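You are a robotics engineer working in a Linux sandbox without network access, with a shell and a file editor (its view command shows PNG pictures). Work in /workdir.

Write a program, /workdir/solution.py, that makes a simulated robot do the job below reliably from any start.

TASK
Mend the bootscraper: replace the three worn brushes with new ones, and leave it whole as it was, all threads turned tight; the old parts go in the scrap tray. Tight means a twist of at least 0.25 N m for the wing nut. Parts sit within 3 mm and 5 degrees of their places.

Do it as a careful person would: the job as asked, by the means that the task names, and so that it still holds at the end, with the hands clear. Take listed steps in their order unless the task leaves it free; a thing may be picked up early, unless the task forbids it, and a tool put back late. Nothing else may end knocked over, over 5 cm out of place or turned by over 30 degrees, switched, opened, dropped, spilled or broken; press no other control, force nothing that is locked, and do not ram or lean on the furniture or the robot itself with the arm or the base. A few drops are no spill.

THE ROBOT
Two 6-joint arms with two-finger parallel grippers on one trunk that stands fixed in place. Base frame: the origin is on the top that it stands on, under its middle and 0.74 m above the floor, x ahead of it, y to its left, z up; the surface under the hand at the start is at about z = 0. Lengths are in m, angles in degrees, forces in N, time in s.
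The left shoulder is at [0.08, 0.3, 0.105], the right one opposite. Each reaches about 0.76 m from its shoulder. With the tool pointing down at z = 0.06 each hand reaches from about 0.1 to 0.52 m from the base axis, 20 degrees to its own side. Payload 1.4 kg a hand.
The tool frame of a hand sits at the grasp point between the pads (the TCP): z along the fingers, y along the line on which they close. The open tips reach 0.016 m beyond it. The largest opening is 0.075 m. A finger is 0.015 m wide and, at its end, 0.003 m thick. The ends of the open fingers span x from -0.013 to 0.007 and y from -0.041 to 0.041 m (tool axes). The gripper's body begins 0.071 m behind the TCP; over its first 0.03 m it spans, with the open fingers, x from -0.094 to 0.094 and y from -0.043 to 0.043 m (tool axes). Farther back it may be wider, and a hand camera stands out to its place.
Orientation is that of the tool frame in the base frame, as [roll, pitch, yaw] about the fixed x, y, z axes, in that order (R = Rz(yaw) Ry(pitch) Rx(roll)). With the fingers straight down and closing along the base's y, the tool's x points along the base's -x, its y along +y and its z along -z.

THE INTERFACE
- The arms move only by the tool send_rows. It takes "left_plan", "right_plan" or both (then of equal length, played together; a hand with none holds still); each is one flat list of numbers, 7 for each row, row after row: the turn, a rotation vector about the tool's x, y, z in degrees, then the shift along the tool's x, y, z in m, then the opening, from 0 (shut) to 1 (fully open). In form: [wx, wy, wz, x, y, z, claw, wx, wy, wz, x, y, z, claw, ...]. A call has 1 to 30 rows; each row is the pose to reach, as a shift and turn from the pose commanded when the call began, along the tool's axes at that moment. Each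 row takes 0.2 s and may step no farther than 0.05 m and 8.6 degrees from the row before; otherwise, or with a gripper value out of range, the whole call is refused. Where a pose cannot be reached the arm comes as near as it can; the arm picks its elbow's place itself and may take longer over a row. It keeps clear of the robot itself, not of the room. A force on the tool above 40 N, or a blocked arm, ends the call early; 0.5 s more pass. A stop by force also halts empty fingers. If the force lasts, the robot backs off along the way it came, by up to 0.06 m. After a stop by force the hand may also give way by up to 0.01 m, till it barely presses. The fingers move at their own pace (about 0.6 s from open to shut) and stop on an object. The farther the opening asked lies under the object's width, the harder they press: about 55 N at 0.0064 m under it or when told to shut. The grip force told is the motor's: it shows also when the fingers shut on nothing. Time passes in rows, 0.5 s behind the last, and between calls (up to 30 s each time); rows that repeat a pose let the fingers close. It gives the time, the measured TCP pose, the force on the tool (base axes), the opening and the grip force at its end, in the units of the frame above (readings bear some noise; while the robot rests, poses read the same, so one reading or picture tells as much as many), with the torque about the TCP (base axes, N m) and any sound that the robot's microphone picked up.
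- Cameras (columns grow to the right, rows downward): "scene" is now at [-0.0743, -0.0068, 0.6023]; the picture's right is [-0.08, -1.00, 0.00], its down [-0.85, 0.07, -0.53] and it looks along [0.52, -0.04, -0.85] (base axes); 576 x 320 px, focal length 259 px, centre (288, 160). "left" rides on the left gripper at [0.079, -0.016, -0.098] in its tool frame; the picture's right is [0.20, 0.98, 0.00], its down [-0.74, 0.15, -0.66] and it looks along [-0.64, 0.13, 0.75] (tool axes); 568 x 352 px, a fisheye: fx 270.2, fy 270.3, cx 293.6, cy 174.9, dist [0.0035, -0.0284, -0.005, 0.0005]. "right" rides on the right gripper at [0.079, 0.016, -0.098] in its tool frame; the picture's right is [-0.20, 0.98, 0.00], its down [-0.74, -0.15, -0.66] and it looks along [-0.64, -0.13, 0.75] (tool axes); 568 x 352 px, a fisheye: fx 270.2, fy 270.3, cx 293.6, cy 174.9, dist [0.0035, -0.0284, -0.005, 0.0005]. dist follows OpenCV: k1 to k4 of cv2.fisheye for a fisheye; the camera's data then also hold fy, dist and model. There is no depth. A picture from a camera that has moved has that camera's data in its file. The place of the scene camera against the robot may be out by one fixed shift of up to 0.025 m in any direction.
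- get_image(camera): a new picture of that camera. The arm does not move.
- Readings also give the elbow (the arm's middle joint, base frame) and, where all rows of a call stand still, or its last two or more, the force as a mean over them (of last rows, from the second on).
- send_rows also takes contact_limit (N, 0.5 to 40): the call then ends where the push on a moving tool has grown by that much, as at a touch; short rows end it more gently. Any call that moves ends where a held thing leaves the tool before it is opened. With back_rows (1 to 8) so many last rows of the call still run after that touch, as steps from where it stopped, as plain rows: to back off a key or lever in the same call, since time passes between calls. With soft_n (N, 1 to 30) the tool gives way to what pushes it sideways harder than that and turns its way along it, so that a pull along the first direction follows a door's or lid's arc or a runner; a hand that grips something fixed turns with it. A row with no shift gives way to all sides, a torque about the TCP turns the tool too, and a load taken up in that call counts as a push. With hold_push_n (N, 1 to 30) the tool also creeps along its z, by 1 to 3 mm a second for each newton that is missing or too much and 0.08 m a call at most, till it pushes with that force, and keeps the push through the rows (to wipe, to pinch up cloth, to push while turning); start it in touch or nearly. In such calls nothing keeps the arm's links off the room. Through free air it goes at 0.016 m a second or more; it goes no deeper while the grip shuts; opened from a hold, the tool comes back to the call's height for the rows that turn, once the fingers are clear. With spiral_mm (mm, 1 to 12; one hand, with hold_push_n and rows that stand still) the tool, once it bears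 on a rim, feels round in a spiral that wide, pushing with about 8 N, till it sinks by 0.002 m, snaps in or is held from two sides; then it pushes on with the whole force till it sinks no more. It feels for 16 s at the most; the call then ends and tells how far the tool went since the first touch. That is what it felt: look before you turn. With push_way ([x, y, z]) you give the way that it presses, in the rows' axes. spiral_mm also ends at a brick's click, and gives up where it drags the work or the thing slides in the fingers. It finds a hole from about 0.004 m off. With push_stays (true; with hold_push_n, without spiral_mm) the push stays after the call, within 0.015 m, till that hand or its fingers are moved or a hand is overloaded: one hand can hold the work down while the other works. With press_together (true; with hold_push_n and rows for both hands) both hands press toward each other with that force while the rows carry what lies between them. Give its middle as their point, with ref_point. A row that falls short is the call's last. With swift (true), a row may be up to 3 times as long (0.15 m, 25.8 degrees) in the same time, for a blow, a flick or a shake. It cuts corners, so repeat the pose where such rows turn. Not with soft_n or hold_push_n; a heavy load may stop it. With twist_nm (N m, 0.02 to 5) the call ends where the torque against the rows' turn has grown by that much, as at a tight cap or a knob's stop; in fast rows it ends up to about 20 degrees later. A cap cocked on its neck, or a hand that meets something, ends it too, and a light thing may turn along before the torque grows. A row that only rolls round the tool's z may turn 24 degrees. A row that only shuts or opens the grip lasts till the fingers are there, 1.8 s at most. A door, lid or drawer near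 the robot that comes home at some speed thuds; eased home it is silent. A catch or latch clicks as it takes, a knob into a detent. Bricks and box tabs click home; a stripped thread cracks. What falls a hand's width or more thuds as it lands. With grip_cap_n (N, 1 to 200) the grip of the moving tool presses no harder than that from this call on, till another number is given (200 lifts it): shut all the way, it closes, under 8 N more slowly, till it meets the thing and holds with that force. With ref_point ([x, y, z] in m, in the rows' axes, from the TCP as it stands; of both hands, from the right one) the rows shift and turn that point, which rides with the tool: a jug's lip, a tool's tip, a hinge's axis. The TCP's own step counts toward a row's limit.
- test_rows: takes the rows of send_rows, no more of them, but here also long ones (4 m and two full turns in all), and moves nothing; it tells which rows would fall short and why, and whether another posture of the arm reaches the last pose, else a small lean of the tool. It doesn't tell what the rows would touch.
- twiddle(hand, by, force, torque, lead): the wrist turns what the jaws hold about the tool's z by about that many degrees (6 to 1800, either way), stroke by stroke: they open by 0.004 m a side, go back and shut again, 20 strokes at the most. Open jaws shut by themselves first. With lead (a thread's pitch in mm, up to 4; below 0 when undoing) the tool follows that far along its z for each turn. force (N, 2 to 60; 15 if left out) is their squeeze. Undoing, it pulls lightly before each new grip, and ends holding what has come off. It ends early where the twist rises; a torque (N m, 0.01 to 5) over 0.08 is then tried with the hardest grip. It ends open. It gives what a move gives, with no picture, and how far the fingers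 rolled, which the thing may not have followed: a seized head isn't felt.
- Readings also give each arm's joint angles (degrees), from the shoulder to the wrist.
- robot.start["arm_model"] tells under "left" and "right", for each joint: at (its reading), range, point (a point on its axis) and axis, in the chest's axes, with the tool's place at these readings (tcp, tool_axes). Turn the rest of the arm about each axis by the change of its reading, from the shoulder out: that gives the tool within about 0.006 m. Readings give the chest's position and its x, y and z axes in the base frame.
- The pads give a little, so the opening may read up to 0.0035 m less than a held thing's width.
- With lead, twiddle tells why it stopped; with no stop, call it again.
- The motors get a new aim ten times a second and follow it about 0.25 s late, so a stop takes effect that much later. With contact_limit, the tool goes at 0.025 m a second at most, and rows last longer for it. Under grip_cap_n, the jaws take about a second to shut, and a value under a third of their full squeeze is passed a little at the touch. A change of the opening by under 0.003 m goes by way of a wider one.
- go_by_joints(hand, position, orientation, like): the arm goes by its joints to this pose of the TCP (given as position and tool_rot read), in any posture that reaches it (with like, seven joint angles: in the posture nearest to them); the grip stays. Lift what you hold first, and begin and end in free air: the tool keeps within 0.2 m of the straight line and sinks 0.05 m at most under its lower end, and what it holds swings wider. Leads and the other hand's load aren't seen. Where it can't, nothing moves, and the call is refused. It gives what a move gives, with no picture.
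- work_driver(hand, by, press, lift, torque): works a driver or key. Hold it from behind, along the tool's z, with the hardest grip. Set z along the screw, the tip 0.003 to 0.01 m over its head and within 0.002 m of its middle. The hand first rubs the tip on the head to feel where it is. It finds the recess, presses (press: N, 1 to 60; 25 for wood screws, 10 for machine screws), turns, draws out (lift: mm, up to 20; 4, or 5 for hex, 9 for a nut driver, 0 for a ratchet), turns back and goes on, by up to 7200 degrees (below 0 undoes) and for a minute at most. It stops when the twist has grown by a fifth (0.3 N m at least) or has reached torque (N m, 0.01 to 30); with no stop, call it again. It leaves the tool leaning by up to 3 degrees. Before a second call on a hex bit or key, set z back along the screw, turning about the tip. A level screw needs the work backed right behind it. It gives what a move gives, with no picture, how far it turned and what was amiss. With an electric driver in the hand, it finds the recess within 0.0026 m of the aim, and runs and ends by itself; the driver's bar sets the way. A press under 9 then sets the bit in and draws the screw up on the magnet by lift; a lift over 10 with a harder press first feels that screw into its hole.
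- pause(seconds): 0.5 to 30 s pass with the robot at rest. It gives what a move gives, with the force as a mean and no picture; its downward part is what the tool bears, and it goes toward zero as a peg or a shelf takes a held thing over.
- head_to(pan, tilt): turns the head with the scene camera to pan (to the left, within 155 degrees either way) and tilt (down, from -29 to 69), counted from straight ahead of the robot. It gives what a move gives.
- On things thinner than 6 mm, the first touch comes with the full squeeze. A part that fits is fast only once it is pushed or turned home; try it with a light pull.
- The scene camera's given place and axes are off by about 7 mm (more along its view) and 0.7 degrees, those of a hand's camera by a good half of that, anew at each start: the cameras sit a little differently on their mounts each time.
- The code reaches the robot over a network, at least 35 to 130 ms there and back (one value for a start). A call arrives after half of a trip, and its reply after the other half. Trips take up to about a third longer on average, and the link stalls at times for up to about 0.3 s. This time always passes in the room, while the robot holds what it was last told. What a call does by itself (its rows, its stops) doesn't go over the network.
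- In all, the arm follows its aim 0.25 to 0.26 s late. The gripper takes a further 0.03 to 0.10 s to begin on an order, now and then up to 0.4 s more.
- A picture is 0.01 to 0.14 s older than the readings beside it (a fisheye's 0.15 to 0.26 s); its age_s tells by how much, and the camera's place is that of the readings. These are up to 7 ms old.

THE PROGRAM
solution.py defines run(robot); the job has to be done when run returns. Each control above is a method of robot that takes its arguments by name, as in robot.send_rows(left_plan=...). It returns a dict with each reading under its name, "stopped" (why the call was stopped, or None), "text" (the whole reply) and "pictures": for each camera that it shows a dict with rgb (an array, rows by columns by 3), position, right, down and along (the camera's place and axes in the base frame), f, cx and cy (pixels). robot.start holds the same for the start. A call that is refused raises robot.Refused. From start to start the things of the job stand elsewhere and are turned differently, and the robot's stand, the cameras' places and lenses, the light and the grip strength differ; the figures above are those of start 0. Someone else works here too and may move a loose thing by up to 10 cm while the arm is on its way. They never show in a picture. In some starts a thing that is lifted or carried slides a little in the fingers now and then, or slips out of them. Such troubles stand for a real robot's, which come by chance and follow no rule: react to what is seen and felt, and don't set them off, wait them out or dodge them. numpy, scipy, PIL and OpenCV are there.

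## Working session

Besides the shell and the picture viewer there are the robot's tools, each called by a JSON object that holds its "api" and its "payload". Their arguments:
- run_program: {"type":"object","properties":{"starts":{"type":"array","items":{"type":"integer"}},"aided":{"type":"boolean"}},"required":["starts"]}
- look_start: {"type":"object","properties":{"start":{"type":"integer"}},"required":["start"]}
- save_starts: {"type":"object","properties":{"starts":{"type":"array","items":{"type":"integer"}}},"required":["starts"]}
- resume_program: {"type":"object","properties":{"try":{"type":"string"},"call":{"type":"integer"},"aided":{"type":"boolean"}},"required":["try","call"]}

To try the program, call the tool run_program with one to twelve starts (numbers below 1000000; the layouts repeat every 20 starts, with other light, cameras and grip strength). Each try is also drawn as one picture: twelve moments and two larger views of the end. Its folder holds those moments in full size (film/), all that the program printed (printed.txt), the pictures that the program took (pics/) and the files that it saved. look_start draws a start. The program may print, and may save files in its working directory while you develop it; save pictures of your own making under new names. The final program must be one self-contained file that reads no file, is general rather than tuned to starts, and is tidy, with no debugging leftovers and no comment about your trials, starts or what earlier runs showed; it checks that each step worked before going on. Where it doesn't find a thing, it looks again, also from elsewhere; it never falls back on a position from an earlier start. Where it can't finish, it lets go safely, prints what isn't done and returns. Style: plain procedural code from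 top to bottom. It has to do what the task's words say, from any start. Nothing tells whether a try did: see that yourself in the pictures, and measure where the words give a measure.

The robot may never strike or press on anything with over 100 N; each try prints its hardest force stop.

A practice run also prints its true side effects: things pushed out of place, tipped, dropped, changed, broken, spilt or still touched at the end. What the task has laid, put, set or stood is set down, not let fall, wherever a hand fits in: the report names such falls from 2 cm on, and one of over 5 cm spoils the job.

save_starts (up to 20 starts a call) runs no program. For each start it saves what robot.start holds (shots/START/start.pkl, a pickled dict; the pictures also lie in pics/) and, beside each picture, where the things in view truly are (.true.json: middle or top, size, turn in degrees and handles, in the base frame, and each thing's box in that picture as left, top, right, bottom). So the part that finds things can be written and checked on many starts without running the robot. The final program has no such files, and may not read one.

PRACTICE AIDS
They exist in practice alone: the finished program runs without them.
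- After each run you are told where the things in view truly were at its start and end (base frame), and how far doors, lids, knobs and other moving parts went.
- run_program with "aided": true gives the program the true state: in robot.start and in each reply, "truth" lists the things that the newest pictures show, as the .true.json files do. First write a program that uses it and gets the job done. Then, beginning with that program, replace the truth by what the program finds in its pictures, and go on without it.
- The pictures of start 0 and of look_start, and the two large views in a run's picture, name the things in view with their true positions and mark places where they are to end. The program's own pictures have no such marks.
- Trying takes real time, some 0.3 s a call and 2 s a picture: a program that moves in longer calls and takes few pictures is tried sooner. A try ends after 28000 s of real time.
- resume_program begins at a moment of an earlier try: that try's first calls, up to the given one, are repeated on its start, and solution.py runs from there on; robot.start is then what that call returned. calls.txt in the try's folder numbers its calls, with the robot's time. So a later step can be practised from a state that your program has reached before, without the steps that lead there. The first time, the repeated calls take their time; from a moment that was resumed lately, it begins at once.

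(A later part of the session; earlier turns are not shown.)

```bash
cd /workdir/dev; cat c_arm.py d_track.py e_move.py
```

```text
# ---------------------------------------------------------------- the arms

SIDE = {"left": 1, "right": -1}
JOINTS = [0, 1, 3, 4, 5, 6]
OPEN = 0.075
BACKLASH = np.array([0.14, 0, 0, 0.03, 0.07, 0.04])          # degrees by which each joint trails its motor
FRICTION = np.array([0.24, 0.55, 0.58, 0.43, 0.38, 0.37])    # degrees by which each motor trails its aim
DRAG = np.array([0, 1.6, 0.7, 0.7, 0, 0])                    # further degrees for each m of reach over 0.2
STIFFNESS = rad([80, 80, 80, 10, 10, 10])                    # N m per degree between aim and motor
GIVE = np.array([0, 0, 0, 0.47, 0.47, 0])                    # degrees per N m between motor and joint


def forward(arm, q):
    """Tool pose and Jacobian at joint angles q."""
    T, lines = arm["chest"], []
    for axis, point, angle in zip(arm["axes"], arm["points"], rad(q - arm["at"])):
        lines.append((T[:3, :3] @ axis, apply(T, point)))
        R = rot(axis * angle)
        T = T @ pose(R, point - R @ point)
    T = T @ arm["tool"]
    return T, np.array([[*(cross_matrix(a) @ (T[:3, 3] - p)), *a] for a, p in lines]).T


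def inverse(arm, T, q=None):
    """Joint angles for a tool pose (near q, if given), and the degrees left to the nearest joint limit."""
    if q is None:
        out = bearing(arm, T)
        q = np.array([out * arm["axes"][0][2], 25, 76, 79, 90, wrap(heading(T @ turn(y=180)) - out) * arm["axes"][5][2]])
    for _ in range(30):
        now, J = forward(arm, q)
        miss = np.r_[T[:3, 3] - now[:3, 3], rotvec(T[:3, :3] @ now[:3, :3].T)]
        if np.abs(miss).max() < 2e-5:
            return q, min((q - arm["range"][:, 0]).min(), (arm["range"][:, 1] - q).min())
        step = np.linalg.solve(J.T @ J + 1e-5 * np.eye(6), J.T @ miss)
        q = q + np.degrees(step * min(1, 0.4 / np.abs(step).max()))
    return q, -99.0


def bearing(arm, T):
    """The direction from the shoulder to T, in degrees."""
    x, y = T[:2, 3] - arm["points"][0][:2]
    return np.degrees(np.arctan2(y, x))


def reach(arm, T):
    """The level distance from the shoulder to T."""
    return norm(T[:2, 3] - arm["points"][0][:2])


def sag(arm, q):
    """The degrees by which the hand's weight bends the wrist beyond its motors."""
    T, J = forward(arm, q)
    weight = np.array([0, 0, -9.0])
    return GIVE * (J.T @ np.r_[weight, np.cross(-0.1 * T[:3, 2], weight)])


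def new_arm(start, name):
    model = start["arm_model"][name]
    arm = {key: np.array(model[source], float)[JOINTS]
           for key, source in (("axes", "axis"), ("points", "point"), ("at", "at"), ("range", "range"))}
    arm["axes"] /= norm(arm["axes"], axis=1)[:, None]
    u, _, vt = np.linalg.svd(np.array(model["tool_axes"]).T)
    arm.update(name=name, side=SIDE[name], tool=pose(u @ vt, model["tcp"]), chest=shift(*start["chest position"]))
    arm.update(motors=arm["at"], slack=np.zeros(6))
    take_readings(arm, start)
    arm.update(aim=arm["motors"], sent=arm["read"], opening=arm["gap"], jolted=False)
    return arm


def take_readings(arm, reply):
    name = arm["name"]
    arm["told"] = [[float(v) for v in reply[name + key]] for key in ("_position", "_tool_rot", "_joint angles")]
    arm["read"] = pose_from(*arm["told"][:2])
    motors = inverse(arm, arm["read"], np.array(arm["told"][2])[JOINTS])[0]
    arm.update(motors=motors, slack=np.clip(arm["slack"] + arm["motors"] - motors, -BACKLASH, BACKLASH))
    arm["q"] = motors + arm["slack"] + sag(arm, motors)
    arm["gap"] = reply[name + "_finger_gap"]
    arm["squeeze"] = reply[name + "_gripper_force"]
    arm["force"] = np.array(reply[name + "_ft_force"])
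    arm["moment"] = np.array(reply[name + "_moment"])



# ---------------------------------------------------------------- what is where
# One Kalman filter holds the errors of both arms and of the scene camera, and the places (x, y, yaw) of the things.
# For each arm: joint offsets, play in the joints, the shift and tilt of its stand, and the camera's place on its mount.

OFFSETS, PLAY, SHIFT, TILT, CAMERA = slice(0, 6), slice(6, 12), slice(12, 15), slice(15, 17), slice(17, 23)
SCENE = np.arange(46, 52)
PLAY_SD = np.array([0.07, 0.05, 0.05, 0.08, 0.12, 0.1])
ARM_SD = np.r_[0.8, 0.4, 0.4, 3, 2.5, 3.5, PLAY_SD, [0.03] * 3, [0.012] * 2, [0.0035] * 3, [0.004] * 3]
SCENE_SD = np.r_[[0.016] * 3, [0.008] * 3]
SIGHT_SD = np.r_[[0.00015] * 3, [0.0012] * 3]
MOUNT = {"left": pose(rot([-0.5998, -0.4878, 1.3035]), [0.0786, -0.0162, -0.0973]),
         "right": pose(rot([-0.5153, -0.6327, 1.6894]), [0.0786, 0.0162, -0.0973])}

# A finger in mm, measured from its pad: two hulls around it, and the edges that the camera sees against the table.
FINGER_HULLS = [[(-8, 0, 16), (8, 0, 16), (8, 3, 16), (-8, 3, 16), (8, 8, -12), (8, 0, -12), (-28, 0, -12)],
                [(8, 8, -12), (8, 0, -12), (-28, 0, -12), (8, 26, -55), (12, 26, -72), (9, 0, -72), (-52, 0, -47),
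                 (-40, 28, -63)]]
FINGER_EDGES = [([(-4.0, 0, 15.9), (-14.1, 0, 5.5), (-40.7, 0, -31.6)], [(7, 1.5, 18.8), (7, 7.1, -11.9), (7, 21.8, -47.3)]),
                ([(-4.1, 0, 17.1), (-15.4, 0, 7.1), (-36.6, 0, -34.1)], [(7, 1.0, 21.1), (7, 7.1, -12.4), (7, 23.0, -50.3)])]

S = {}


def begin(robot):
    """Set up the filter. The arms' readings of the tool's position are right in their rest posture."""
    S.update(robot=robot, things={}, x=np.zeros(52), P=np.diag(np.r_[ARM_SD, ARM_SD, SCENE_SD] ** 2))
    S["arms"] = {name: new_arm(robot.start, name) for name in SIDE}
    for k, arm in enumerate(S["arms"].values()):
        arm.update(index=23 * k + np.arange(23), load=None, home=False)
        confirm(lambda x: tool(arm, x), arm["index"], np.array([0.002, 0.002, 0.002, 1, 1, 1]))


def mount(arm, x=None):
    return MOUNT[arm["name"]] @ nudge((S["x"] if x is None else x)[arm["index"]][CAMERA])


def stand(arm, errors):
    R, shoulder = rot([*errors[TILT], 0]), arm["points"][0]
    return pose(R, errors[SHIFT] + shoulder - R @ shoulder)


def tool(arm, x=None, q=None):
    """Where the tool really is."""
    errors = (S["x"] if x is None else x)[arm["index"]]
    return stand(arm, errors) @ forward(arm, (arm["q"] if q is None else q) + errors[OFFSETS] + errors[PLAY])[0]


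def eye(pic, x=None):
    """Where the camera really was when it took this picture."""
    x = S["x"] if x is None else x
    if pic["arm"]:
        return tool(pic["arm"], x, pic["q"]) @ mount(pic["arm"], x)
    return shift(*x[SCENE[:3]]) @ pic["given"] @ pose(rot(x[SCENE[3:]]))


def joints_for(arm, T, near=None):
    """The joint readings at which the tool is really at T, and the degrees left to the nearest limit."""
    errors = S["x"][arm["index"]]
    q, margin = inverse(arm, inv(stand(arm, errors)) @ T, near)
    q = q - errors[OFFSETS] - errors[PLAY]
    return q, min((q - arm["range"][:, 0]).min(), (arm["range"][:, 1] - q).min()) if margin > -99 else margin


def enter(name, kind, host=None, seat=None):
    """Enter a thing. Its host is the thing that it sits on, or the hand that holds it, or None; seat is its pose there."""
    S["things"][name] = dict(kind, name=name, index=len(S["x"]) + np.arange(3), host=host, seat=seat, lost=False,
                             misses=0)
    S["x"], S["P"] = np.pad(S["x"], (0, 3)), np.pad(S["P"], (0, 3))


def put(name, T, sd, sd_yaw):
    """Note that a thing lies by itself at T, known to within sd (m) and sd_yaw (degrees)."""
    S["things"][name].update(host=None, rest=inv(flat(T)) @ T)
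    i = S["things"][name]["index"]
    S["x"][i] = T[0, 3], T[1, 3], heading(T)
    S["P"][i, :] = S["P"][:, i] = 0
    doubt(name, sd, sd_yaw)


def doubt(name, sd, sd_yaw):
    i = S["things"][name]["index"]
    S["P"][i, i] += np.square([sd, sd, sd_yaw])


def place(name, x=None):
    thing = S["things"][name]
    if thing["host"] in SIDE:
        return tool(S["arms"][thing["host"]], x) @ thing["seat"]
    if thing["host"]:
        return place(thing["host"], x) @ thing["seat"]
    px, py, yaw = (S["x"] if x is None else x)[thing["index"]]
    return shift(px, py) @ turn(z=yaw) @ thing["rest"]


def hosted(host):
    return [name for name, thing in S["things"].items() if thing["host"] == host]


def resting():
    """The things whose places are known and that no hand holds."""
    return [name for name, thing in S["things"].items() if thing["host"] not in SIDE and not thing["lost"]]


def assembly(name, key="boxes"):
    """The boxes or marks of a thing and of all that sits on it."""
    parts = [S["things"][part] for part in hosted(name)]
    return S["things"][name][key] + [(*b[:3], b[3] * (part["kind"] == "side brush"))
                                     for part in parts for b in moved(part["seat"], part[key])]


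def observe(model, index, match, least):
    """Match model(state), a pose in the camera's frame, to a picture. Returns the share matched.

    The filter is updated if that is at least least."""
    prior, H = model(S["x"]), np.zeros((6, len(S["x"])))
    for i in index:
        x = S["x"].copy()
        x[i] += 1e-4
        H[:, i] = unnudge(inv(prior) @ model(x)) / 1e-4
    covariance = H @ S["P"] @ H.T + np.diag(SIGHT_SD ** 2)
    T, after, share = match(prior, covariance)
    change, info = unnudge(inv(prior) @ T), inv(covariance)
    surprise = change @ info @ change
    log("   fit %.2f surprise %.1f" % (share, surprise), (1000 * change[:3]).round(1), np.degrees(change[3:]).round(1))  #D
    if surprise > 60:
        return 0.0
    if share >= least:
        gain = S["P"] @ H.T @ info
        S["x"] = S["x"] + gain @ change
        S["P"] = S["P"] - gain @ (covariance - after) @ gain.T
    return share


def confirm(model, index, sd):
    """Note that model(state), a pose, is right as it stands to within sd."""
    observe(model, index, lambda prior, covariance: (prior, inv(inv(covariance) + np.diag(sd ** -2.0)), 1.0), 1)


def finger_points(hull, opening, side):
    corners = (np.array(hull) / 1000 + [0, opening / 2, 0]) * [1, side, 1]
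    return np.concatenate([(t * corners[:, None] + (1 - t) * corners).reshape(-1, 3) for t in (0.25, 0.5)])


def scene_photo(pic=None):
    pic = classify(dict(pic or S["robot"].get_image(camera="scene")["pictures"]["scene"]))
    u, _, vt = np.linalg.svd(np.c_[pic["right"], pic["down"], pic["along"]])
    pic.update(arm=None, index=SCENE, given=pose(u @ vt, pic["position"]))
    pic["camera"] = eye(pic)
    note_photo(pic)  #D
    return pic


def masked(arm, pic, opening, load):
    """A picture from this hand's camera, with the hand itself and this load masked out."""
    hidden = np.zeros(pic["rgb"].shape[:2], np.uint8)
    solids = [finger_points(hull, opening, side) for hull in FINGER_HULLS for side in (-1, 1)]
    for points in solids + [apply(load["seat"], cloud([b])) for b in (load["boxes"] if load else [])]:
        uv = pixels(pic, apply(inv(mount(arm)), points))
        cv2.fillConvexPoly(hidden, cv2.convexHull(np.round(uv).astype(np.int32)), 1)
    hidden[292:, 120:480] = 1
    v, u = np.indices(hidden.shape)
    hidden[np.hypot(u - pic["cx"], v - pic["cy"]) > 272] = 1
    return dict(pic, arm=arm, index=arm["index"], q=arm["q"], camera=tool(arm) @ mount(arm),
                hidden=cv2.dilate(hidden, cv2.getStructuringElement(cv2.MORPH_ELLIPSE, (11, 11))) > 0)


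def photo(arm):
    """A picture from this hand's camera, once the arm is at rest. It also tells how the load sits in the fingers."""
    update(S["robot"].pause(seconds=0.5))
    check_load(arm)
    pic = classify(dict(S["robot"].get_image(camera=arm["name"])["pictures"][arm["name"]]))
    pic = masked(arm, pic, arm["gap"], None)
    note_photo(pic)  #D
    if arm["load"] and arm["load"]["slides"]:
        see_load(pic)
    return masked(arm, pic, arm["gap"], arm["load"])


def see_fingers(pic):
    """Find the camera's place on the hand from the outline of the open fingers."""
    arm, pic = pic["arm"], dict(pic, hidden=np.zeros_like(pic["hidden"]))
    points, directions = [], []
    for side, (pad_edge, back_edge) in zip((arm["side"], -arm["side"]), FINGER_EDGES):
        for edge, counts, outward in (pad_edge, (4, 25), -side), (back_edge, (14, 18), side):
            corners = (np.array(edge) / 1000 + [0, arm["gap"] / 2, 0]) * [1, side, 1]
            for a, b, count in zip(corners, corners[1:], counts):
                points += [a + t * (b - a) for t in np.linspace(0, 1, count + 2)[1:-1]]
                directions += [outward * (b - a)] * count
    points, directions = np.array(points), np.array(directions)

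    def shape(T):
        return points, edge_normals(pic, T, points, directions), np.full(len(points), DARK)

    return observe(lambda x: inv(mount(arm, x)), arm["index"][CAMERA], lambda *prior: fit(pic, *prior, shape), 0.7) >= 0.7


def surroundings(pic, name):
    """All that is at rest but this thing and what sits on it, in the camera's frame."""
    back = inv(eye(pic))
    return [(back @ place(other), S["things"][other]["boxes"]) for other in resting()
            if name not in (other, S["things"][other]["host"])]


def features(pic, name):
    """Functions from a thing's pose in the camera's frame to its outline and its tufts, with all else in the way."""
    boxes, others = assembly(name), surroundings(pic, name)
    gaps = S["things"][name]["kind"] == "new brush" and (lambda T: find_gaps(pic, T, [(T, boxes), *others]))
    return lambda T: outline(pic, T, boxes, others), gaps


def sighting(pic, name):
    """A thing's pose in the camera's frame as a function of the state, and the states that it depends on."""
    return lambda x: inv(eye(pic, x)) @ place(name, x), np.r_[pic["index"], S["things"][name]["index"]]


def see(pic, name, least):
    """Find a standing thing in the picture by its outline, near where it is expected. Returns the share matched."""
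    log("  see", name)  #D
    return observe(*sighting(pic, name), lambda *prior: fit(pic, *prior, *features(pic, name)), least)


def measure(pic, name, sd, drops=(None,)):
    """A part's pose by this picture alone, tried from these depths under its expected place, and the share matched."""
    prior = inv(eye(pic)) @ place(name)
    fits = [fit(pic, prior, np.diag(sd ** 2), *features(pic, name), None if drop is None else prior @ shift(z=-drop))
            for drop in drops]
    T, after, share = max(fits, key=lambda result: result[2])
    change = unnudge(inv(prior) @ T)  #D
    log("  measure", name, ["%.2f" % f[2] for f in fits], (1000 * change[:3]).round(1), np.degrees(change[3:]).round(1), "sd", (1000 * np.sqrt(np.diag(after))[:3]).round(1))  #D
    return eye(pic) @ T, share


def see_load(pic):
    """Measure where a held brush sits in the fingers, since it may have slid down in them."""
    arm, thing = pic["arm"], pic["arm"]["load"]
    T, share = measure(pic, thing["name"], np.r_[0.0015, 0.001, 0.005, 0.01, 0.04, 0.01], thing["slides"])
    if share > (0.6 if thing["kind"] == "new brush" else 0.4):
        thing["seat"] = inv(tool(arm)) @ T


# ---------------------------------------------------------------- moving

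def update(reply):
    """Take in a reply. The play of a joint that has moved is unknown again."""
    for arm in S["arms"].values():
        before = arm["q"]
        take_readings(arm, reply)
        kept = np.exp(-np.abs(arm["q"] - before) / 2)
        i = arm["index"][PLAY]
        S["x"][i] *= kept
        S["P"][i, :] *= kept[:, None]
        S["P"][:, i] *= kept
        S["P"][i, i] += (1 - kept ** 2) * PLAY_SD ** 2
    return reply


def holds(arm, width, play=0.004):
    return abs(arm["gap"] - width) < play and arm["squeeze"] > 5


def lose(arm):
    """Note that the load lies somewhere near the hand."""
    thing, arm["load"] = arm["load"], None
    put(thing["name"], flat(place(thing["name"])), 0.003, 3)
    thing["lost"] = True


def check_load(arm):
    """Raise Trouble if the load has left the fingers, or hangs in them otherwise than it was taken."""
    thing = arm["load"]
    if thing and not holds(arm, arm["held gap"], 0.0025):
        update(S["robot"].pause(seconds=1))
        if arm["gap"] < 0.002 or arm["squeeze"] < 5:
            lose(arm)
            raise Trouble("the %s slipped out of the fingers" % thing["name"])
        if not holds(arm, arm["held gap"], 0.0025):
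            arm["held gap"] = arm["gap"]
            thing.update(lost=True, seat=thing["seat"] @ shift(z=-0.005))
            raise Trouble("the %s has shifted in the fingers" % thing["name"])


def plan_for(arm, aims):
    """Joint aims as rows, with rotation vectors that run on past half a turn."""
    plan, turned = [], np.zeros(3)
    for aim in aims:
        row = unnudge(inv(arm["sent"]) @ forward(arm, aim)[0])
        turned = row[3:] * (1 - 2 * np.pi / norm(row[3:])) if norm(row[3:] - turned) > np.pi else row[3:]
        plan += [*np.degrees(turned), *row[:3], np.clip(arm["opening"] / OPEN, 0, 1)]
    return {arm["name"] + "_plan": [float(v) for v in plan]}


def settle(arm):
    """Make the pose where the arm is its commanded pose."""
    position, orientation, angles = arm["told"]
    try:
        update(S["robot"].go_by_joints(hand=arm["name"], position=position, orientation=orientation, like=angles))
    except S["robot"].Refused:
        log("REFUSED")  #D
        return
    arm["aim"] = inverse(arm, pose_from(position, orientation), arm["motors"])[0]
    arm.update(sent=forward(arm, arm["aim"])[0], jolted=False)


def send(arm, aims, opening=None, **options):
    """Send joint aims as rows. Returns why the arm was stopped, or None."""
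    arm.update(opening=arm["opening"] if opening is None else opening, home=False)
    rows, last, scale = [], arm["aim"], 3 if options.get("swift") else 1
    for aim in aims:
        distance, degrees = apart(forward(arm, last)[0], forward(arm, aim)[0])
        rows += list(np.linspace(last, aim, int(max(distance / 0.047, degrees / 8.3) / scale) + 2)[1:])
        last = aim
    for first in range(0, len(rows), 30):
        reply = update(S["robot"].send_rows(**plan_for(arm, rows[first:first + 30]), **options))
        arm["aim"] = rows[first:first + 30][-1]
        arm["sent"] = forward(arm, arm["aim"])[0]
        note_move(arm, reply, options)  #D
        stopped = reply["stopped"] or next((key for key in reply if "out of reach" in key), None)
        if stopped:
            arm.update(aim=arm["motors"], sent=arm["read"], jolted=True)
        if stopped and not reply["stopped"]:
            settle(arm)
        check_load(arm)
        if stopped:
            return stopped
    return None


def strain(arm, q, press=0.0):
    """How far the motors must be aimed past q to bear the hand and its load, and to press down with this force."""
    T, J = forward(arm, q)
    lift = np.array([0, 0, arm["load"]["weight"] if arm["load"] else 0])
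    lever = T[:3, :3] @ arm["load"]["seat"][:3, 3] if arm["load"] else np.zeros(3)
    return J.T @ np.r_[lift - [0, 0, press], np.cross(lever, lift)] / STIFFNESS - sag(arm, q)


def follow_joints(arm, path, opening=None, press=0.0, **options):
    """Follow joint readings, one a row, aiming ahead of friction and load."""
    q, aims = arm["q"], []
    lead = arm["aim"] - q - strain(arm, q)
    for goal in path:
        lag = FRICTION + BACKLASH + DRAG * (reach(arm, forward(arm, goal)[0]) - 0.2)
        lead = np.clip(lead + 8 * (goal - q), -lag, lag)
        aims.append(np.clip(goal + lead + strain(arm, goal, press), *(arm["range"] + [0.2, -0.2]).T))
        q = goal
    return send(arm, aims, opening, **options)


def leaned(arm, T, margin=2.0, near=None):
    """The joint readings for T, with the tool leaned away from the shoulder as far as it takes to be reached."""
    out, angle = rad(bearing(arm, T)), 0.0
    while angle < 55:
        tilt = rot(rad(angle) * np.array([np.sin(out), -np.cos(out), 0]))
        q, left = joints_for(arm, pose(tilt @ T[:3, :3], T[:3, 3]), near)
        if left >= margin:
            return q
        angle += np.clip((margin - left) / 1.5, 0.1, 5)
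    raise Trouble("the %s hand cannot reach %s" % (arm["name"], T[:3, 3].round(2)))


def joint_path(arm, poses, margin):
    path = [arm["q"]]
    for T in poses:
        path.append(leaned(arm, T, margin, path[-1]))
    return path[1:]


def follow(arm, poses, opening=None, **options):
    """Follow true tool poses, one a row."""
    return follow_joints(arm, joint_path(arm, poses, 0.8), opening, **options)


def line(A, B, step):
    """Poses in a straight line from just after A to B."""
    distance, degrees = apart(A, B)
    return [blend(A, B, t) for t in np.linspace(0, 1, int(max(distance, degrees / 240) / step) + 2)[1:]]


def go(arm, *goals, step=0.02, **options):
    """Go straight from pose to pose."""
    stopped = follow(arm, [T for A, B in zip((tool(arm), *goals), goals) for T in line(A, B, step)], **options)
    log("    off", (1000 * (tool(arm) - goals[-1])[:3, 3]).round(1), np.degrees(rotvec(tool(arm)[:3, :3] @ goals[-1][:3, :3].T)).round(1))  #D
    return stopped


def grip(arm, opening):
    return send(arm, [arm["aim"]], opening)


def allowed(arm, poses):
    """Whether the robot's own check lets the arm pass through these poses."""
    make_way(arm)
    stops = [arm["aim"], *(leaned(arm, T) for T in poses)]
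    path = [q for a, b in zip(stops, stops[1:]) for q in np.linspace(a, b, 7)[1:]]
    text = S["robot"].test_rows(**plan_for(arm, path))["text"]
    log("  TEST", (1000 * poses[-1][:3, 3]).round(), text[:300])  #D
    return "every row is in reach" in text


# ---------------------------------------------------------------- keeping clear

BODY = cloud([box((-0.094, 0.094), (-0.043, 0.043), (-0.11, -0.071), DARK)], 0.018)
ROBOT = [box((-0.1, 0.05), (-0.05, 0.05), (0, 0.7), DARK), box((-1, -0.04), (-1, 1), (0, 0.005), DARK)] + [
    part for y in (-0.3, 0.3) for part in (box((0.02, 0.1), (y - 0.105, y + 0.105), (0, 0.02), DARK),
                                           box((0, 0.115), (y - 0.055, y + 0.055), (0, 0.16), DARK))]
MAP_CELL, MAP_SIZE = 0.004, 500


def hand_points(opening):
    """Points all over the hand but for the very ends of the fingers."""
    fingers = np.concatenate([finger_points(hull, opening, side) for hull in FINGER_HULLS for side in (-1, 1)])
    return np.r_[BODY, np.unique(fingers[fingers[:, 2] < 0.01].round(4), axis=0)]


def bulk(arm, opening):
    """Points all over the hand and what it holds."""
    held = [apply(arm["load"]["seat"], cloud(arm["load"]["boxes"]))] if arm["load"] else []
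    return np.concatenate([hand_points(opening), *held])


def obstacles():
    """The robot's own stand, what lies beyond the table's ends, and the things at rest: poses with boxes."""
    beyond = [box((-1, 1), (end, 3 * end), (0, 1), DARK) for end in S["ends"].values()]
    return [(np.eye(4), ROBOT + beyond)] + [(place(name), S["things"][name]["boxes"]) for name in resting()]


def spread(poses, points):
    """These points at each of these poses."""
    poses = np.array(poses)
    return points @ poses[:, :3, :3].transpose(0, 2, 1) + poses[:, None, :3, 3]


def clearance(poses, points, reserved=()):
    """For each pose, how near these points come to an obstacle."""
    points, room = spread(poses, points), np.full(len(poses), 0.1)
    for T, boxes in [*reserved, *obstacles()]:
        x, y, z = np.moveaxis(apply(inv(T), points), -1, 0)
        for low, high, _, _ in boxes:
            gaps = [np.abs(v - (a + b) / 2) - (b - a) / 2 for v, a, b in zip((x, y, z), low, high)]
            room = np.minimum(room, np.maximum(np.maximum(gaps[0], gaps[1]), gaps[2]).min(1))
    return room


def intrusion(poses, points):
    """For each pose, how far these points reach into the space behind the bootscraper, where its leaflet leans."""
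    if "base" not in S["things"]:
        return np.zeros(len(poses))
    x, y, z = np.moveaxis(spread(inv(place("base")) @ poses, points), -1, 0)
    return np.maximum(np.minimum(x - 0.125 - 0.7 * z, 0.31 - np.abs(y)).max(1), 0)


def cells(points):
    return np.clip(points[..., :2] / MAP_CELL + MAP_SIZE / 2 + 0.5, 0, MAP_SIZE - 1).astype(np.int32)


def other_arm(arm):
    return S["arms"]["left" if arm["name"] == "right" else "right"]


def relief():
    """A map of the heights of the obstacles."""
    heights = np.zeros((MAP_SIZE, MAP_SIZE), np.float32)
    solids = [apply(T, cloud([b], 9)) for T, boxes in obstacles() for b in boxes]
    for corners in sorted(solids, key=lambda corners: corners[:, 2].max()):
        cv2.fillConvexPoly(heights, cv2.convexHull(cells(corners)), corners[:, 2].max())
    return heights


def skyline():
    """A map of the heights at which a hand and its load pass safely over the table."""
    return cv2.dilate(relief(), cv2.getStructuringElement(cv2.MORPH_ELLIPSE, (7, 7))) + 0.022


def lack_of_height(sky, poses, points):
    """For each pose, by how much it would have to rise for these points to be above the skyline."""
    points = spread(poses, points)
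    x, y = np.moveaxis(cells(points), -1, 0)
    return (sky[y, x] - points[..., 2]).max(1)


def yaw_of(arm, T):
    """The tool's yaw, counted the way round that the wrist takes."""
    return bearing(arm, T) + wrap(heading(T @ turn(y=180)) - bearing(arm, T))


def route(arm, A, B, via, share, sky, points):
    """Poses from above A to above B, as low as is safe, with this share of the turn done at via. Returns cost, poses."""
    yaws, knots = [yaw_of(arm, A), yaw_of(arm, B)], np.array([[*A[:2, 3], 0], [*via, share], [*B[:2, 3], 1]])
    first, last = (turn(z=-yaw)[:3, :3] @ T[:3, :3] for yaw, T in zip(yaws, (A, B)))
    tilt, steps = rotvec(first.T @ last), [knots[:1]]
    for a, b in zip(knots, knots[1:]):
        degrees = (b - a)[2] * np.hypot(yaws[1] - yaws[0], np.degrees(norm(tilt)))
        steps.append(np.linspace(a, b, 2 * int(max(norm((b - a)[:2]) / 0.034, degrees / 7.5) + 0.99) + 1)[1:])
    x, y, t = np.concatenate(steps).T
    yaw, poses = np.interp(t, [0, 1], yaws), np.tile(np.eye(4), (len(t), 1, 1))
    poses[:, :3, :3] = (Rotation.from_rotvec(np.outer(rad(yaw), [0, 0, 1])).as_matrix() @ first
                        @ Rotation.from_rotvec(np.outer(t, tilt)).as_matrix())
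    poses[:, 0, 3], poses[:, 1, 3] = x, y
    need = np.pad(lack_of_height(sky, poses, points), 1)
    need, poses, yaw = np.max([need[:-2], need[1:-1], need[2:]], 0)[::2], poses[::2], yaw[::2]
    z = np.clip(need, 0 if arm["load"] else np.clip(min(A[2, 3], B[2, 3]), 0.1, 0.15), 0.22)
    z[0], z[-1] = max(z[0], A[2, 3]), max(z[-1], B[2, 3])
    poses[:, 2, 3] = z = (z - 0.025 * np.abs(np.subtract.outer(range(len(z)), range(len(z))))).max(1)
    out = poses[:, :2, 3] - arm["points"][0][:2]
    far, wrist = norm(out, axis=1), np.abs(yaw - np.degrees(np.arctan2(out[:, 1], out[:, 0])))
    stretch = far + 1.25 * np.maximum(z, 0.06) - 0.34 * (out * poses[:, :2, 2]).sum(1) / far - 0.52
    crowding = 0.2 - norm(poses[:, :2, 3] - other_arm(arm)["read"][:2, 3], axis=1)
    faults = need - z, 0.17 - far, (wrist - 102) / 500, stretch / 4, crowding, intrusion(poses, points)
    heights = np.r_[z, np.arange(z[0], A[2, 3], -0.03), np.arange(z[-1], B[2, 3], -0.03)]
    return (0.04 + heights ** 2 * (16 if arm["load"] else 1)).sum() + 30 * np.maximum(faults, 0).sum(), list(poses)


def travel(arm, T, opening=None):
    """Go to T through free air, by the cheapest of many routes."""
    if arm["jolted"]:
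        settle(arm)
    A, sky, points = tool(arm), skyline(), bulk(arm, max(opening or 0, arm["gap"]))
    routes, best = [(0, [A])], (np.inf, None)
    if norm((T - A)[:2, 3]) > 0.025 or apart(A, T)[1] > 15:
        vias = [(A + T)[:2, 3] / 2 + (x, y) for x in ticks(0.19, 0.06) for y in ticks(0.19, 0.06)] + [A[:2, 3], T[:2, 3]]
        routes = sorted((route(arm, A, T, via, share, sky, points) for via in vias for share in (0, 0.5, 1)),
                        key=lambda choice: choice[0])
    for cost, poses in routes[:25]:
        if cost < best[0]:
            rise = line(A, poses[0], 0.03) if poses[0][2, 3] > A[2, 3] + 0.003 else []
            try:
                path = joint_path(arm, rise + poses[1:] + line(poses[-1], T, 0.03), 2)
            except Trouble:
                continue
            true = np.array([tool(arm, q=q) for q in path])
            lack = np.maximum(lack_of_height(sky, true, points), 0)[len(rise):len(rise) + len(poses) - 2]
            if cost + 30 * lack.sum() < best[0]:
                best = cost + 30 * lack.sum(), path
                info = "top %.0f lack %.0f rows %d" % (1000 * true[:, 2, 3].max(), 1000 * max(lack, default=0), len(path))  #D
    if best[1] is None:
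        raise Trouble("the %s arm finds no way to %s" % (arm["name"], T[:3, 3].round(2)))
    log(" travel cost %.2f" % best[0], info)  #D
    if follow_joints(arm, best[1], opening) or apart(tool(arm), T)[0] > 0.015:
        raise Trouble("the %s arm was held up on its way" % arm["name"])


def go_home(arm):
    if not arm["home"]:
        T = shift(0.2, arm["side"] * np.clip(abs(S["ends"][arm["name"]]) - 0.15, 0.3, 0.44), 0.15)
        travel(arm, T @ down(yaw=bearing(arm, T)))
        arm["home"] = True


def make_way(arm):
    go_home(other_arm(arm))
```

```bash
cd /workdir/dev; cat f_find.py f_search.py
```

```text
# ---------------------------------------------------------------- finding things

def spots(pics, kind, centre, radius, z=0.0, marks=None):
    """Poses at which the pictures show a thing of this kind, best first."""
    if not kind["marks"]:
        found = [hit for pic in pics if pic["arm"] for hit in spot_nut(pic, centre, min(radius, 0.15), z, 0.35)]
    else:
        found = spot(pics, marks or kind["marks"], kind["period"], centre, radius, z, kind.get("least", 0.3))
    log("  spots", [("%.2f" % score, (1000 * T[:3, 3]).round(), round(heading(T))) for score, T in found[:5]])  #D
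    return [T for _, T in found if 0 < T[0, 3] < 0.75 and S["ends"]["right"] - 0.1 < T[1, 3] < S["ends"]["left"] + 0.1]


def can_look(arm, T, sky, points):
    """Whether these points of the hand and its load have room at T."""
    return 0.15 < reach(arm, T) < 0.55 and lack_of_height(sky, [T], points)[0] < 0.005 and not intrusion([T], points)[0]


def views(centre):
    """Ever more pictures of the table around a point: from the head, then from the hands."""
    for arm in S["arms"].values():
        go_home(arm)
    yield scene_photo()
    for arm in sorted(S["arms"].values(), key=lambda arm: reach(arm, shift(*centre))):
        out = bearing(arm, shift(*centre))
        for yaw in out, out - 35, out + 35:
            distance = np.clip(reach(arm, shift(*centre)) - 0.04, 0.2, 0.36)
            T = shift(*arm["points"][0][:2]) @ turn(z=yaw) @ down(distance, 0, 0.15)
            if abs(yaw) < 100 and can_look(arm, T, skyline(), bulk(arm, OPEN)) and allowed(arm, [T]):
                travel(arm, T)
                yield photo(arm)
        go_home(arm)


def respot(pic, name, radius):
    """Search a picture for a standing thing within this radius of where it was."""
    thing, was, least = S["things"][name], place(name), 0.55 if pic["arm"] else 0.35
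    twins = [place(other) for other in resting() if other != name and S["things"][other]["kind"] == thing["kind"]]
    for T in spots([pic], thing, was[:2, 3], radius, was[2, 3], assembly(name, "marks")):
        if all(apart(T, twin)[0] > apart(T, was)[0] for twin in twins):
            before, turned = (S["x"].copy(), S["P"].copy()), heading(was) - heading(T)
            put(name, T @ turn(z=turned - wrap(turned, thing["period"])), 0.1, 30)
            sd = 0.0005 if thing["kind"] == "nut" else 0.01
            confirm(*sighting(pic, name), np.array([sd, sd, 1, 1, 1, rad(4)]))
            if not thing["boxes"][0][3] or see(pic, name, least) >= least:
                return True
            S["x"], S["P"] = before
    return False


def vagueness(pic, goal):
    """How ill a picture taken from there would tell where goal lies on the base (m)."""
    seen = inv(eye(pic)) @ place("base")
    edges, normals, colours = features(pic, "base")[0](seen)
    edges, normals = edges[colours == BLUE], normals[colours == BLUE]
    prior_info = np.diag(np.r_[0.01, 0.01, 0.005, 0.015, 0.015, 0.04] ** -2.0)
    info = align(pic, seen, edges, normals, pixels(pic, apply(seen, edges)), seen, prior_info, 1)[1]
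    lever = np.c_[np.eye(3), -cross_matrix(apply(inv(place("base")), goal[:3, 3]))]
    return np.sqrt(np.trace(lever @ inv(info) @ lever.T))


def lookouts(arm, name, goal, opening):
    """Poses near goal for looking at a thing, best first. A load is kept level and low."""
    sky, points, options, wide = skyline(), bulk(arm, opening), [], name == "base"
    pic = masked(arm, S["robot"].start["pictures"][arm["name"]], opening, arm["load"])
    level = flat(goal @ turn(y=180)) @ shift(z=goal[2, 3])
    hand = inv(level) @ goal if arm["load"] else down(lean=-10)
    poses = [level @ shift(-back, aside, up) @ turn(z=yaw) @ hand for back in (0.04, 0.08, 0.12, 0.18, 0)[:4 + wide]
             for up in (0.08, 0.055, 0.04)[:3 if wide or arm["load"] else 1:1 + wide]
             for aside in (0, 0.07, -0.07, 0.14, -0.14)[:1 + 4 * wide] for yaw in (0, 30, -30)[:1 + 2 * wide]]
    costs = [apart(T, goal)[0] / 150 + apart(T, goal)[1] / 80000 + bool(arm["load"]) * (T - goal)[2, 3] / 40 for T in poses]
    for k in np.argsort(costs):
        if poses[k][2, 3] > 0.2 or len(options) > 2 and costs[k] + 0.001 > min(options)[0]:
            continue
        try:
            pic["q"] = leaned(arm, poses[k])
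        except Trouble:
            continue
        T = tool(arm, q=pic["q"])
        if can_look(arm, T, sky, points):
            options.append((costs[k] + (vagueness(pic, goal) if wide else 0), len(options), T))
    log("  lookouts", len(options), [("%.1f" % (1000 * o[0]), (1000 * (inv(level) @ o[2])[:3, 3]).round(), round(heading(inv(level) @ o[2] @ turn(y=180)))) for o in sorted(options)[:2]])  #D
    return [T for _, _, T in sorted(options)]


def find(arm, name, goal, opening=None):
    """Go and find a thing on which the hand is to work at goal. If it is not near its place, raise Trouble."""
    make_way(arm)
    thing, was = S["things"][name], place(name)
    options = lookouts(arm, name, goal, opening or arm["gap"]) if thing["marks"] else []
    options, looks = options[:12] + [shift(z=thing.get("hover", 0.08)) @ goal], 0
    for T in options:
        if looks < 2 and (T is options[-1] or allowed(arm, [T])):
            travel(arm, T, opening)
            pic, looks = photo(arm), looks + 1
            if name == "base" and see(pic, name, 0.65) >= 0.65 or respot(pic, name, 0.05) or respot(pic, name, 0.2):
                break
    else:
        if "width" in thing:
            thing["lost"] = True
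        elif not any(respot(other, name, 0.25) for other in views(was[:2, 3])):
            raise Missing("the %s is nowhere to be seen" % name)
        raise Trouble("the %s was not at its place" % name)
    distance, degrees = apart(was, place(name))
    if distance > 0.025 or degrees > (12 if thing["marks"] else 35):
        raise Trouble("the %s was not at its place" % name)


def check_place(arm, name):
    """Take a last look from close by, and raise Trouble if the thing is no longer where it was found."""
    pic, was = photo(arm), place(name)
    if S["things"][name]["boxes"][0][3]:
        there = see(pic, name, 0.7) > (0.35 if name == "base" else 0.5)
    else:
        there = any(apart(T, was)[0] < 0.015 for T in spots([pic], S["things"][name], was[:2, 3], 0.03, was[2, 3]))
    if not there:
        doubt(name, 0.01, 5)
        raise Trouble("the %s has been moved" % name)


def table_end(pics, side):
    """How far the bare table goes on beside a shoulder."""
    ys = side * np.arange(0.42, 0.8, 0.005)
    bare = np.max([overhead(pic, pic["maps"][GREY], np.arange(-0.02, 0.03, 0.005), ys, 0) for pic in pics], 0)
    return ys[np.argmax(np.r_[bare.mean(1)[:-1], 0] < 0.3)] - 0.015 * side


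def survey():
    """Gauge the hand cameras, and find the bootscraper, the tray and the new brushes."""
    pics = [scene_photo(S["robot"].start["pictures"]["scene"])]
    update(S["robot"].head_to(pan=0, tilt=60))
    pics.append(scene_photo())
    S["ends"] = {name: table_end(pics, side) for name, side in SIDE.items()}
    log("ENDS", S["ends"])  #D
    for arm in S["arms"].values():
        go(arm, shift(z=0.05) @ tool(arm), step=0.03)
        for x in 0.2, 0.24, 0.17:
            travel(arm, down(0.22, 0.3 * arm["side"], 0.16))
            go(arm, down(x, 0.3 * arm["side"], 0.11, 0, -15), step=0.03)
            if see_fingers(photo(arm)):
                break
        go_home(arm)
    sides = [mark for seat in SIDE_SEATS.values() for mark in moved(seat, SIDE_BRUSH["marks"][:1])]
    wanted = [(["base"], BASE, BASE["marks"] + sides), (["tray"], TRAY, None),
              (["new brush %d" % k for k in (1, 2, 3)], NEW_BRUSH, None)]
    for pic in views((0.35, 0.3)):
        pics.append(pic)
        for names, kind, marks in wanted:
            found = [] if names[0] in S["things"] else spots(pics, kind, (0.33, 0.05), 0.6, 0, marks)
            for name, T in zip(names, found if len(found) >= len(names) else []):
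                enter(name, kind)
                put(name, T, 0.03, 4)
        if all(names[0] in S["things"] for names, _, _ in wanted):
            break
    else:
        raise Missing("the bootscraper, the tray or a new brush is nowhere to be seen")
    for k, seat in enumerate(SOLE_SEATS):
        enter("worn brush %d" % (k + 1), WORN_BRUSH, "base", seat)
    for side in SIDE:
        enter(side + " side brush", SIDE_BRUSH, "base", SIDE_SEATS[side])
        enter(side + " wing nut", NUT, "base", NUT_SEATS[side])
    for name in hosted(None):
        respot(pics[2], name, 0.02)


# ---------------------------------------------------------------- searching for a part that fell

LOOKALIKES = {WOOD: (WOOD, WORN, UNKNOWN), BROWN: (WOOD, WORN, UNKNOWN), GREEN: (GREEN,), DARK: (DARK, WORN, UNKNOWN),
              STEEL: (DARK, UNKNOWN)}


def corners_of(thing):
    return np.concatenate([corners for corners, _ in thing["solids"]])


def size_of(thing):
    """The middle of a part, and half its height."""
    low, high = corners_of(thing).min(0), corners_of(thing).max(0)
    return (low + high) / 2, (high - low)[2] / 2


def skin(thing, count, random):
    """Points evenly spread over a part's surface: points, normals, colours."""
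    hulls, samples = [ConvexHull(corners) for corners, _ in thing["solids"]], []
    for hull, (corners, colour) in zip(hulls, thing["solids"]):
        faces = corners[hull.simplices]
        areas = np.cumsum(norm(np.cross(faces[:, 1] - faces[:, 0], faces[:, 2] - faces[:, 0]), axis=1) / 2)
        chosen = np.searchsorted(areas, np.arange(0, hull.area * 0.999, sum(h.area for h in hulls) / count))
        points = (random.dirichlet([1, 1, 1], len(chosen))[:, :, None] * faces[chosen]).sum(1)
        normals = hull.equations[chosen, :3]
        outside = np.all([(np.c_[points + 1e-4 * normals, np.ones(len(points))] @ h.equations.T).max(1) > 0 for h in hulls], 0)
        bore = (colour == STEEL) & (norm(points[:, :2], axis=1) < 0.0042)
        samples.append(np.c_[points, normals, np.full(len(points), colour)][outside & ~bore])
    points, normals, colours = np.split(np.concatenate(samples).astype(np.float32), [3, 6], 1)
    return points, normals, colours[:, 0].astype(int)


def evidence(pic, name, centre):
    """Add to a picture how far off the known things are, and where it shows the part's colours (1) or not (-1)."""
    height, width = pic["hidden"].shape
    uv = np.stack(np.meshgrid(np.arange(0.5, width, 2), np.arange(0.5, height, 2)), -1).reshape(-1, 2)
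    scene = surroundings(pic, name) + [(inv(eye(pic)), ROBOT)]
    depth, expected = (v.reshape(height // 2, -1).repeat(2, 0).repeat(2, 1) for v in cast(scene, rays(pic, uv)))
    distance = norm(eye(pic)[:3, 3] - centre)
    gains = np.zeros((UNKNOWN, height, width), np.float32)
    for _, colour in S["things"][name]["solids"]:
        shown, alike = pic["maps"][colour], np.isin(expected, LOOKALIKES[colour]).astype(np.uint8)
        if colour == STEEL:
            shown = cv2.morphologyEx(shown, cv2.MORPH_TOPHAT, np.ones([int(0.022 * pic["f"] / distance)] * 2))
        gains[colour] = (shown * (2 - cv2.dilate(alike, np.ones((5, 5)))) - 1) * ~pic["hidden"]
    gains[:, [0, -1]] = gains[:, :, [0, -1]] = 0
    return dict(pic, camera=eye(pic), depth=depth, gains=gains, distance=distance)


def look_up(pic, X):
    """The rows and columns of points in the camera's frame, and whether nothing known hides them."""
    u, v = np.clip(pixels(pic, X.reshape(-1, 3)) + 0.5, 0, np.array(pic["depth"].shape[::-1]) - 1).astype(int).T
    v, u = v.reshape(X.shape[:-1]), u.reshape(X.shape[:-1])
    return v, u, pic["depth"][v, u] > norm(X, axis=-1) - 0.006


def hunches(pics, name, centre, radius):
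    """Points on the table and the things where the pictures show most of a part's colours: values, points."""
    thing = S["things"][name]
    half, colours = size_of(thing)[1], [colour for _, colour in thing["solids"] if colour != DARK]
    x, y = np.meshgrid(centre[0] + ticks(radius, half / 6), centre[1] + ticks(radius, half / 6))
    points = np.stack([x, y, 0 * x], -1)
    ground = relief()[tuple(np.moveaxis(cells(points), -1, 0)[::-1])]
    points[..., 2] = ground + half
    shown, count = 0, 0.3
    for pic in pics:
        v, u, seen = look_up(pic, apply(inv(pic["camera"]), points))
        gain = pic["gains"][colours].max(0)[v, u] * seen
        shown, count = shown + gain.clip(0, 1), count + np.abs(gain)
    values = cv2.GaussianBlur((shown / count) ** 2, (0, 0), 3)
    x, y, _ = np.moveaxis(apply(inv(place("base")), points), -1, 0)
    ok = (ground < 0.11) & (points[..., 0] > -0.04) & ((x < 0.14) | (np.abs(y) > 0.3)) & (x < 0.33)
    return values[ok], points[ok]


def rate(pics, poses, points, normals, colours):
    """For each pose of a part, how much of it the pictures show, less what they deny. Steel shows where it mirrors the sky."""
    total = 0
    for pic in pics:
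        T = (inv(pic["camera"]) @ poses).astype(np.float32)
        X, outward = spread(T, points), normals @ T[:, :3, :3].transpose(0, 2, 1)
        distance = norm(X, axis=2)
        facing = np.maximum(-(X * outward).sum(2) / distance, 0)
        up = pic["camera"][2, :3].astype(np.float32)
        shows = (colours != STEEL) | (X @ up / distance + 2 * facing * (outward @ up) > 0)
        v, u, seen = look_up(pic, X)
        total += (pic["gains"][colours, v, u] * seen * shows * facing * (pic["distance"] / distance) ** 2).mean(1)
    return 4 * total / len(pics) - 20 * np.maximum(-0.002 - spread(poses, points)[..., 2].min(1), 0)


def locate(pics, name, centre, radius):
    """The pose, any way up, in which a part best explains these pictures, and its rating."""
    thing, random = S["things"][name], np.random.default_rng(0)
    (middle, half), pics = size_of(thing), [evidence(pic, name, centre) for pic in pics]
    values, points = hunches(pics, name, centre, radius)
    count, odds = 6000, values ** 3 + 1e-12
    angles = np.c_[random.uniform(0, 360, count), random.normal(0, 10, count), random.uniform(0, 360, count)]
    poses = np.tile(np.eye(4), (count, 1, 1))
    poses[:, :3, :3] = Rotation.from_euler("xyz", angles, degrees=True).as_matrix()
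    poses[:, :3, 3] = points[random.choice(len(points), count, p=odds / odds.sum())]
    length = corners_of(thing)[:, 0].max()
    poses = poses[np.argsort(-rate(pics, poses @ shift(*-middle), *skin(thing, 150, random)))]
    for kept, samples, scale in [(60, 200, 1)] * 4 + [(30, 300, 0.5)] * 4 + [(10, 800, 0.25)] * 4 + [(3, 2500, 0.1)] * 5:
        steps = random.normal(0, scale, (kept, 30, 6)) * [0.2 * length, half / 2, half / 2, 0.5, 0.5 * half / length, 0.5 * half / length]
        steps *= random.random((kept, 30, 6)) < 0.5
        steps[:, :4] = np.outer([0, 1, 2, 3], [0, 0, 0, np.pi / 2, 0, 0])
        steps[:, 4:6] = [0, 0, 0, 0, np.pi, 0], [0, 0, 0, 0, 0, np.pi]
        tried = np.array([[T @ nudge(step) for step in row] for T, row in zip(poses, steps)])
        ratings = rate(pics, tried.reshape(-1, 4, 4) @ shift(*-middle), *skin(thing, samples, random)).reshape(kept, -1)
        poses = tried[range(kept), ratings.argmax(1)][np.argsort(-ratings.max(1))]
    return poses[0] @ shift(*-middle), ratings.max()
```

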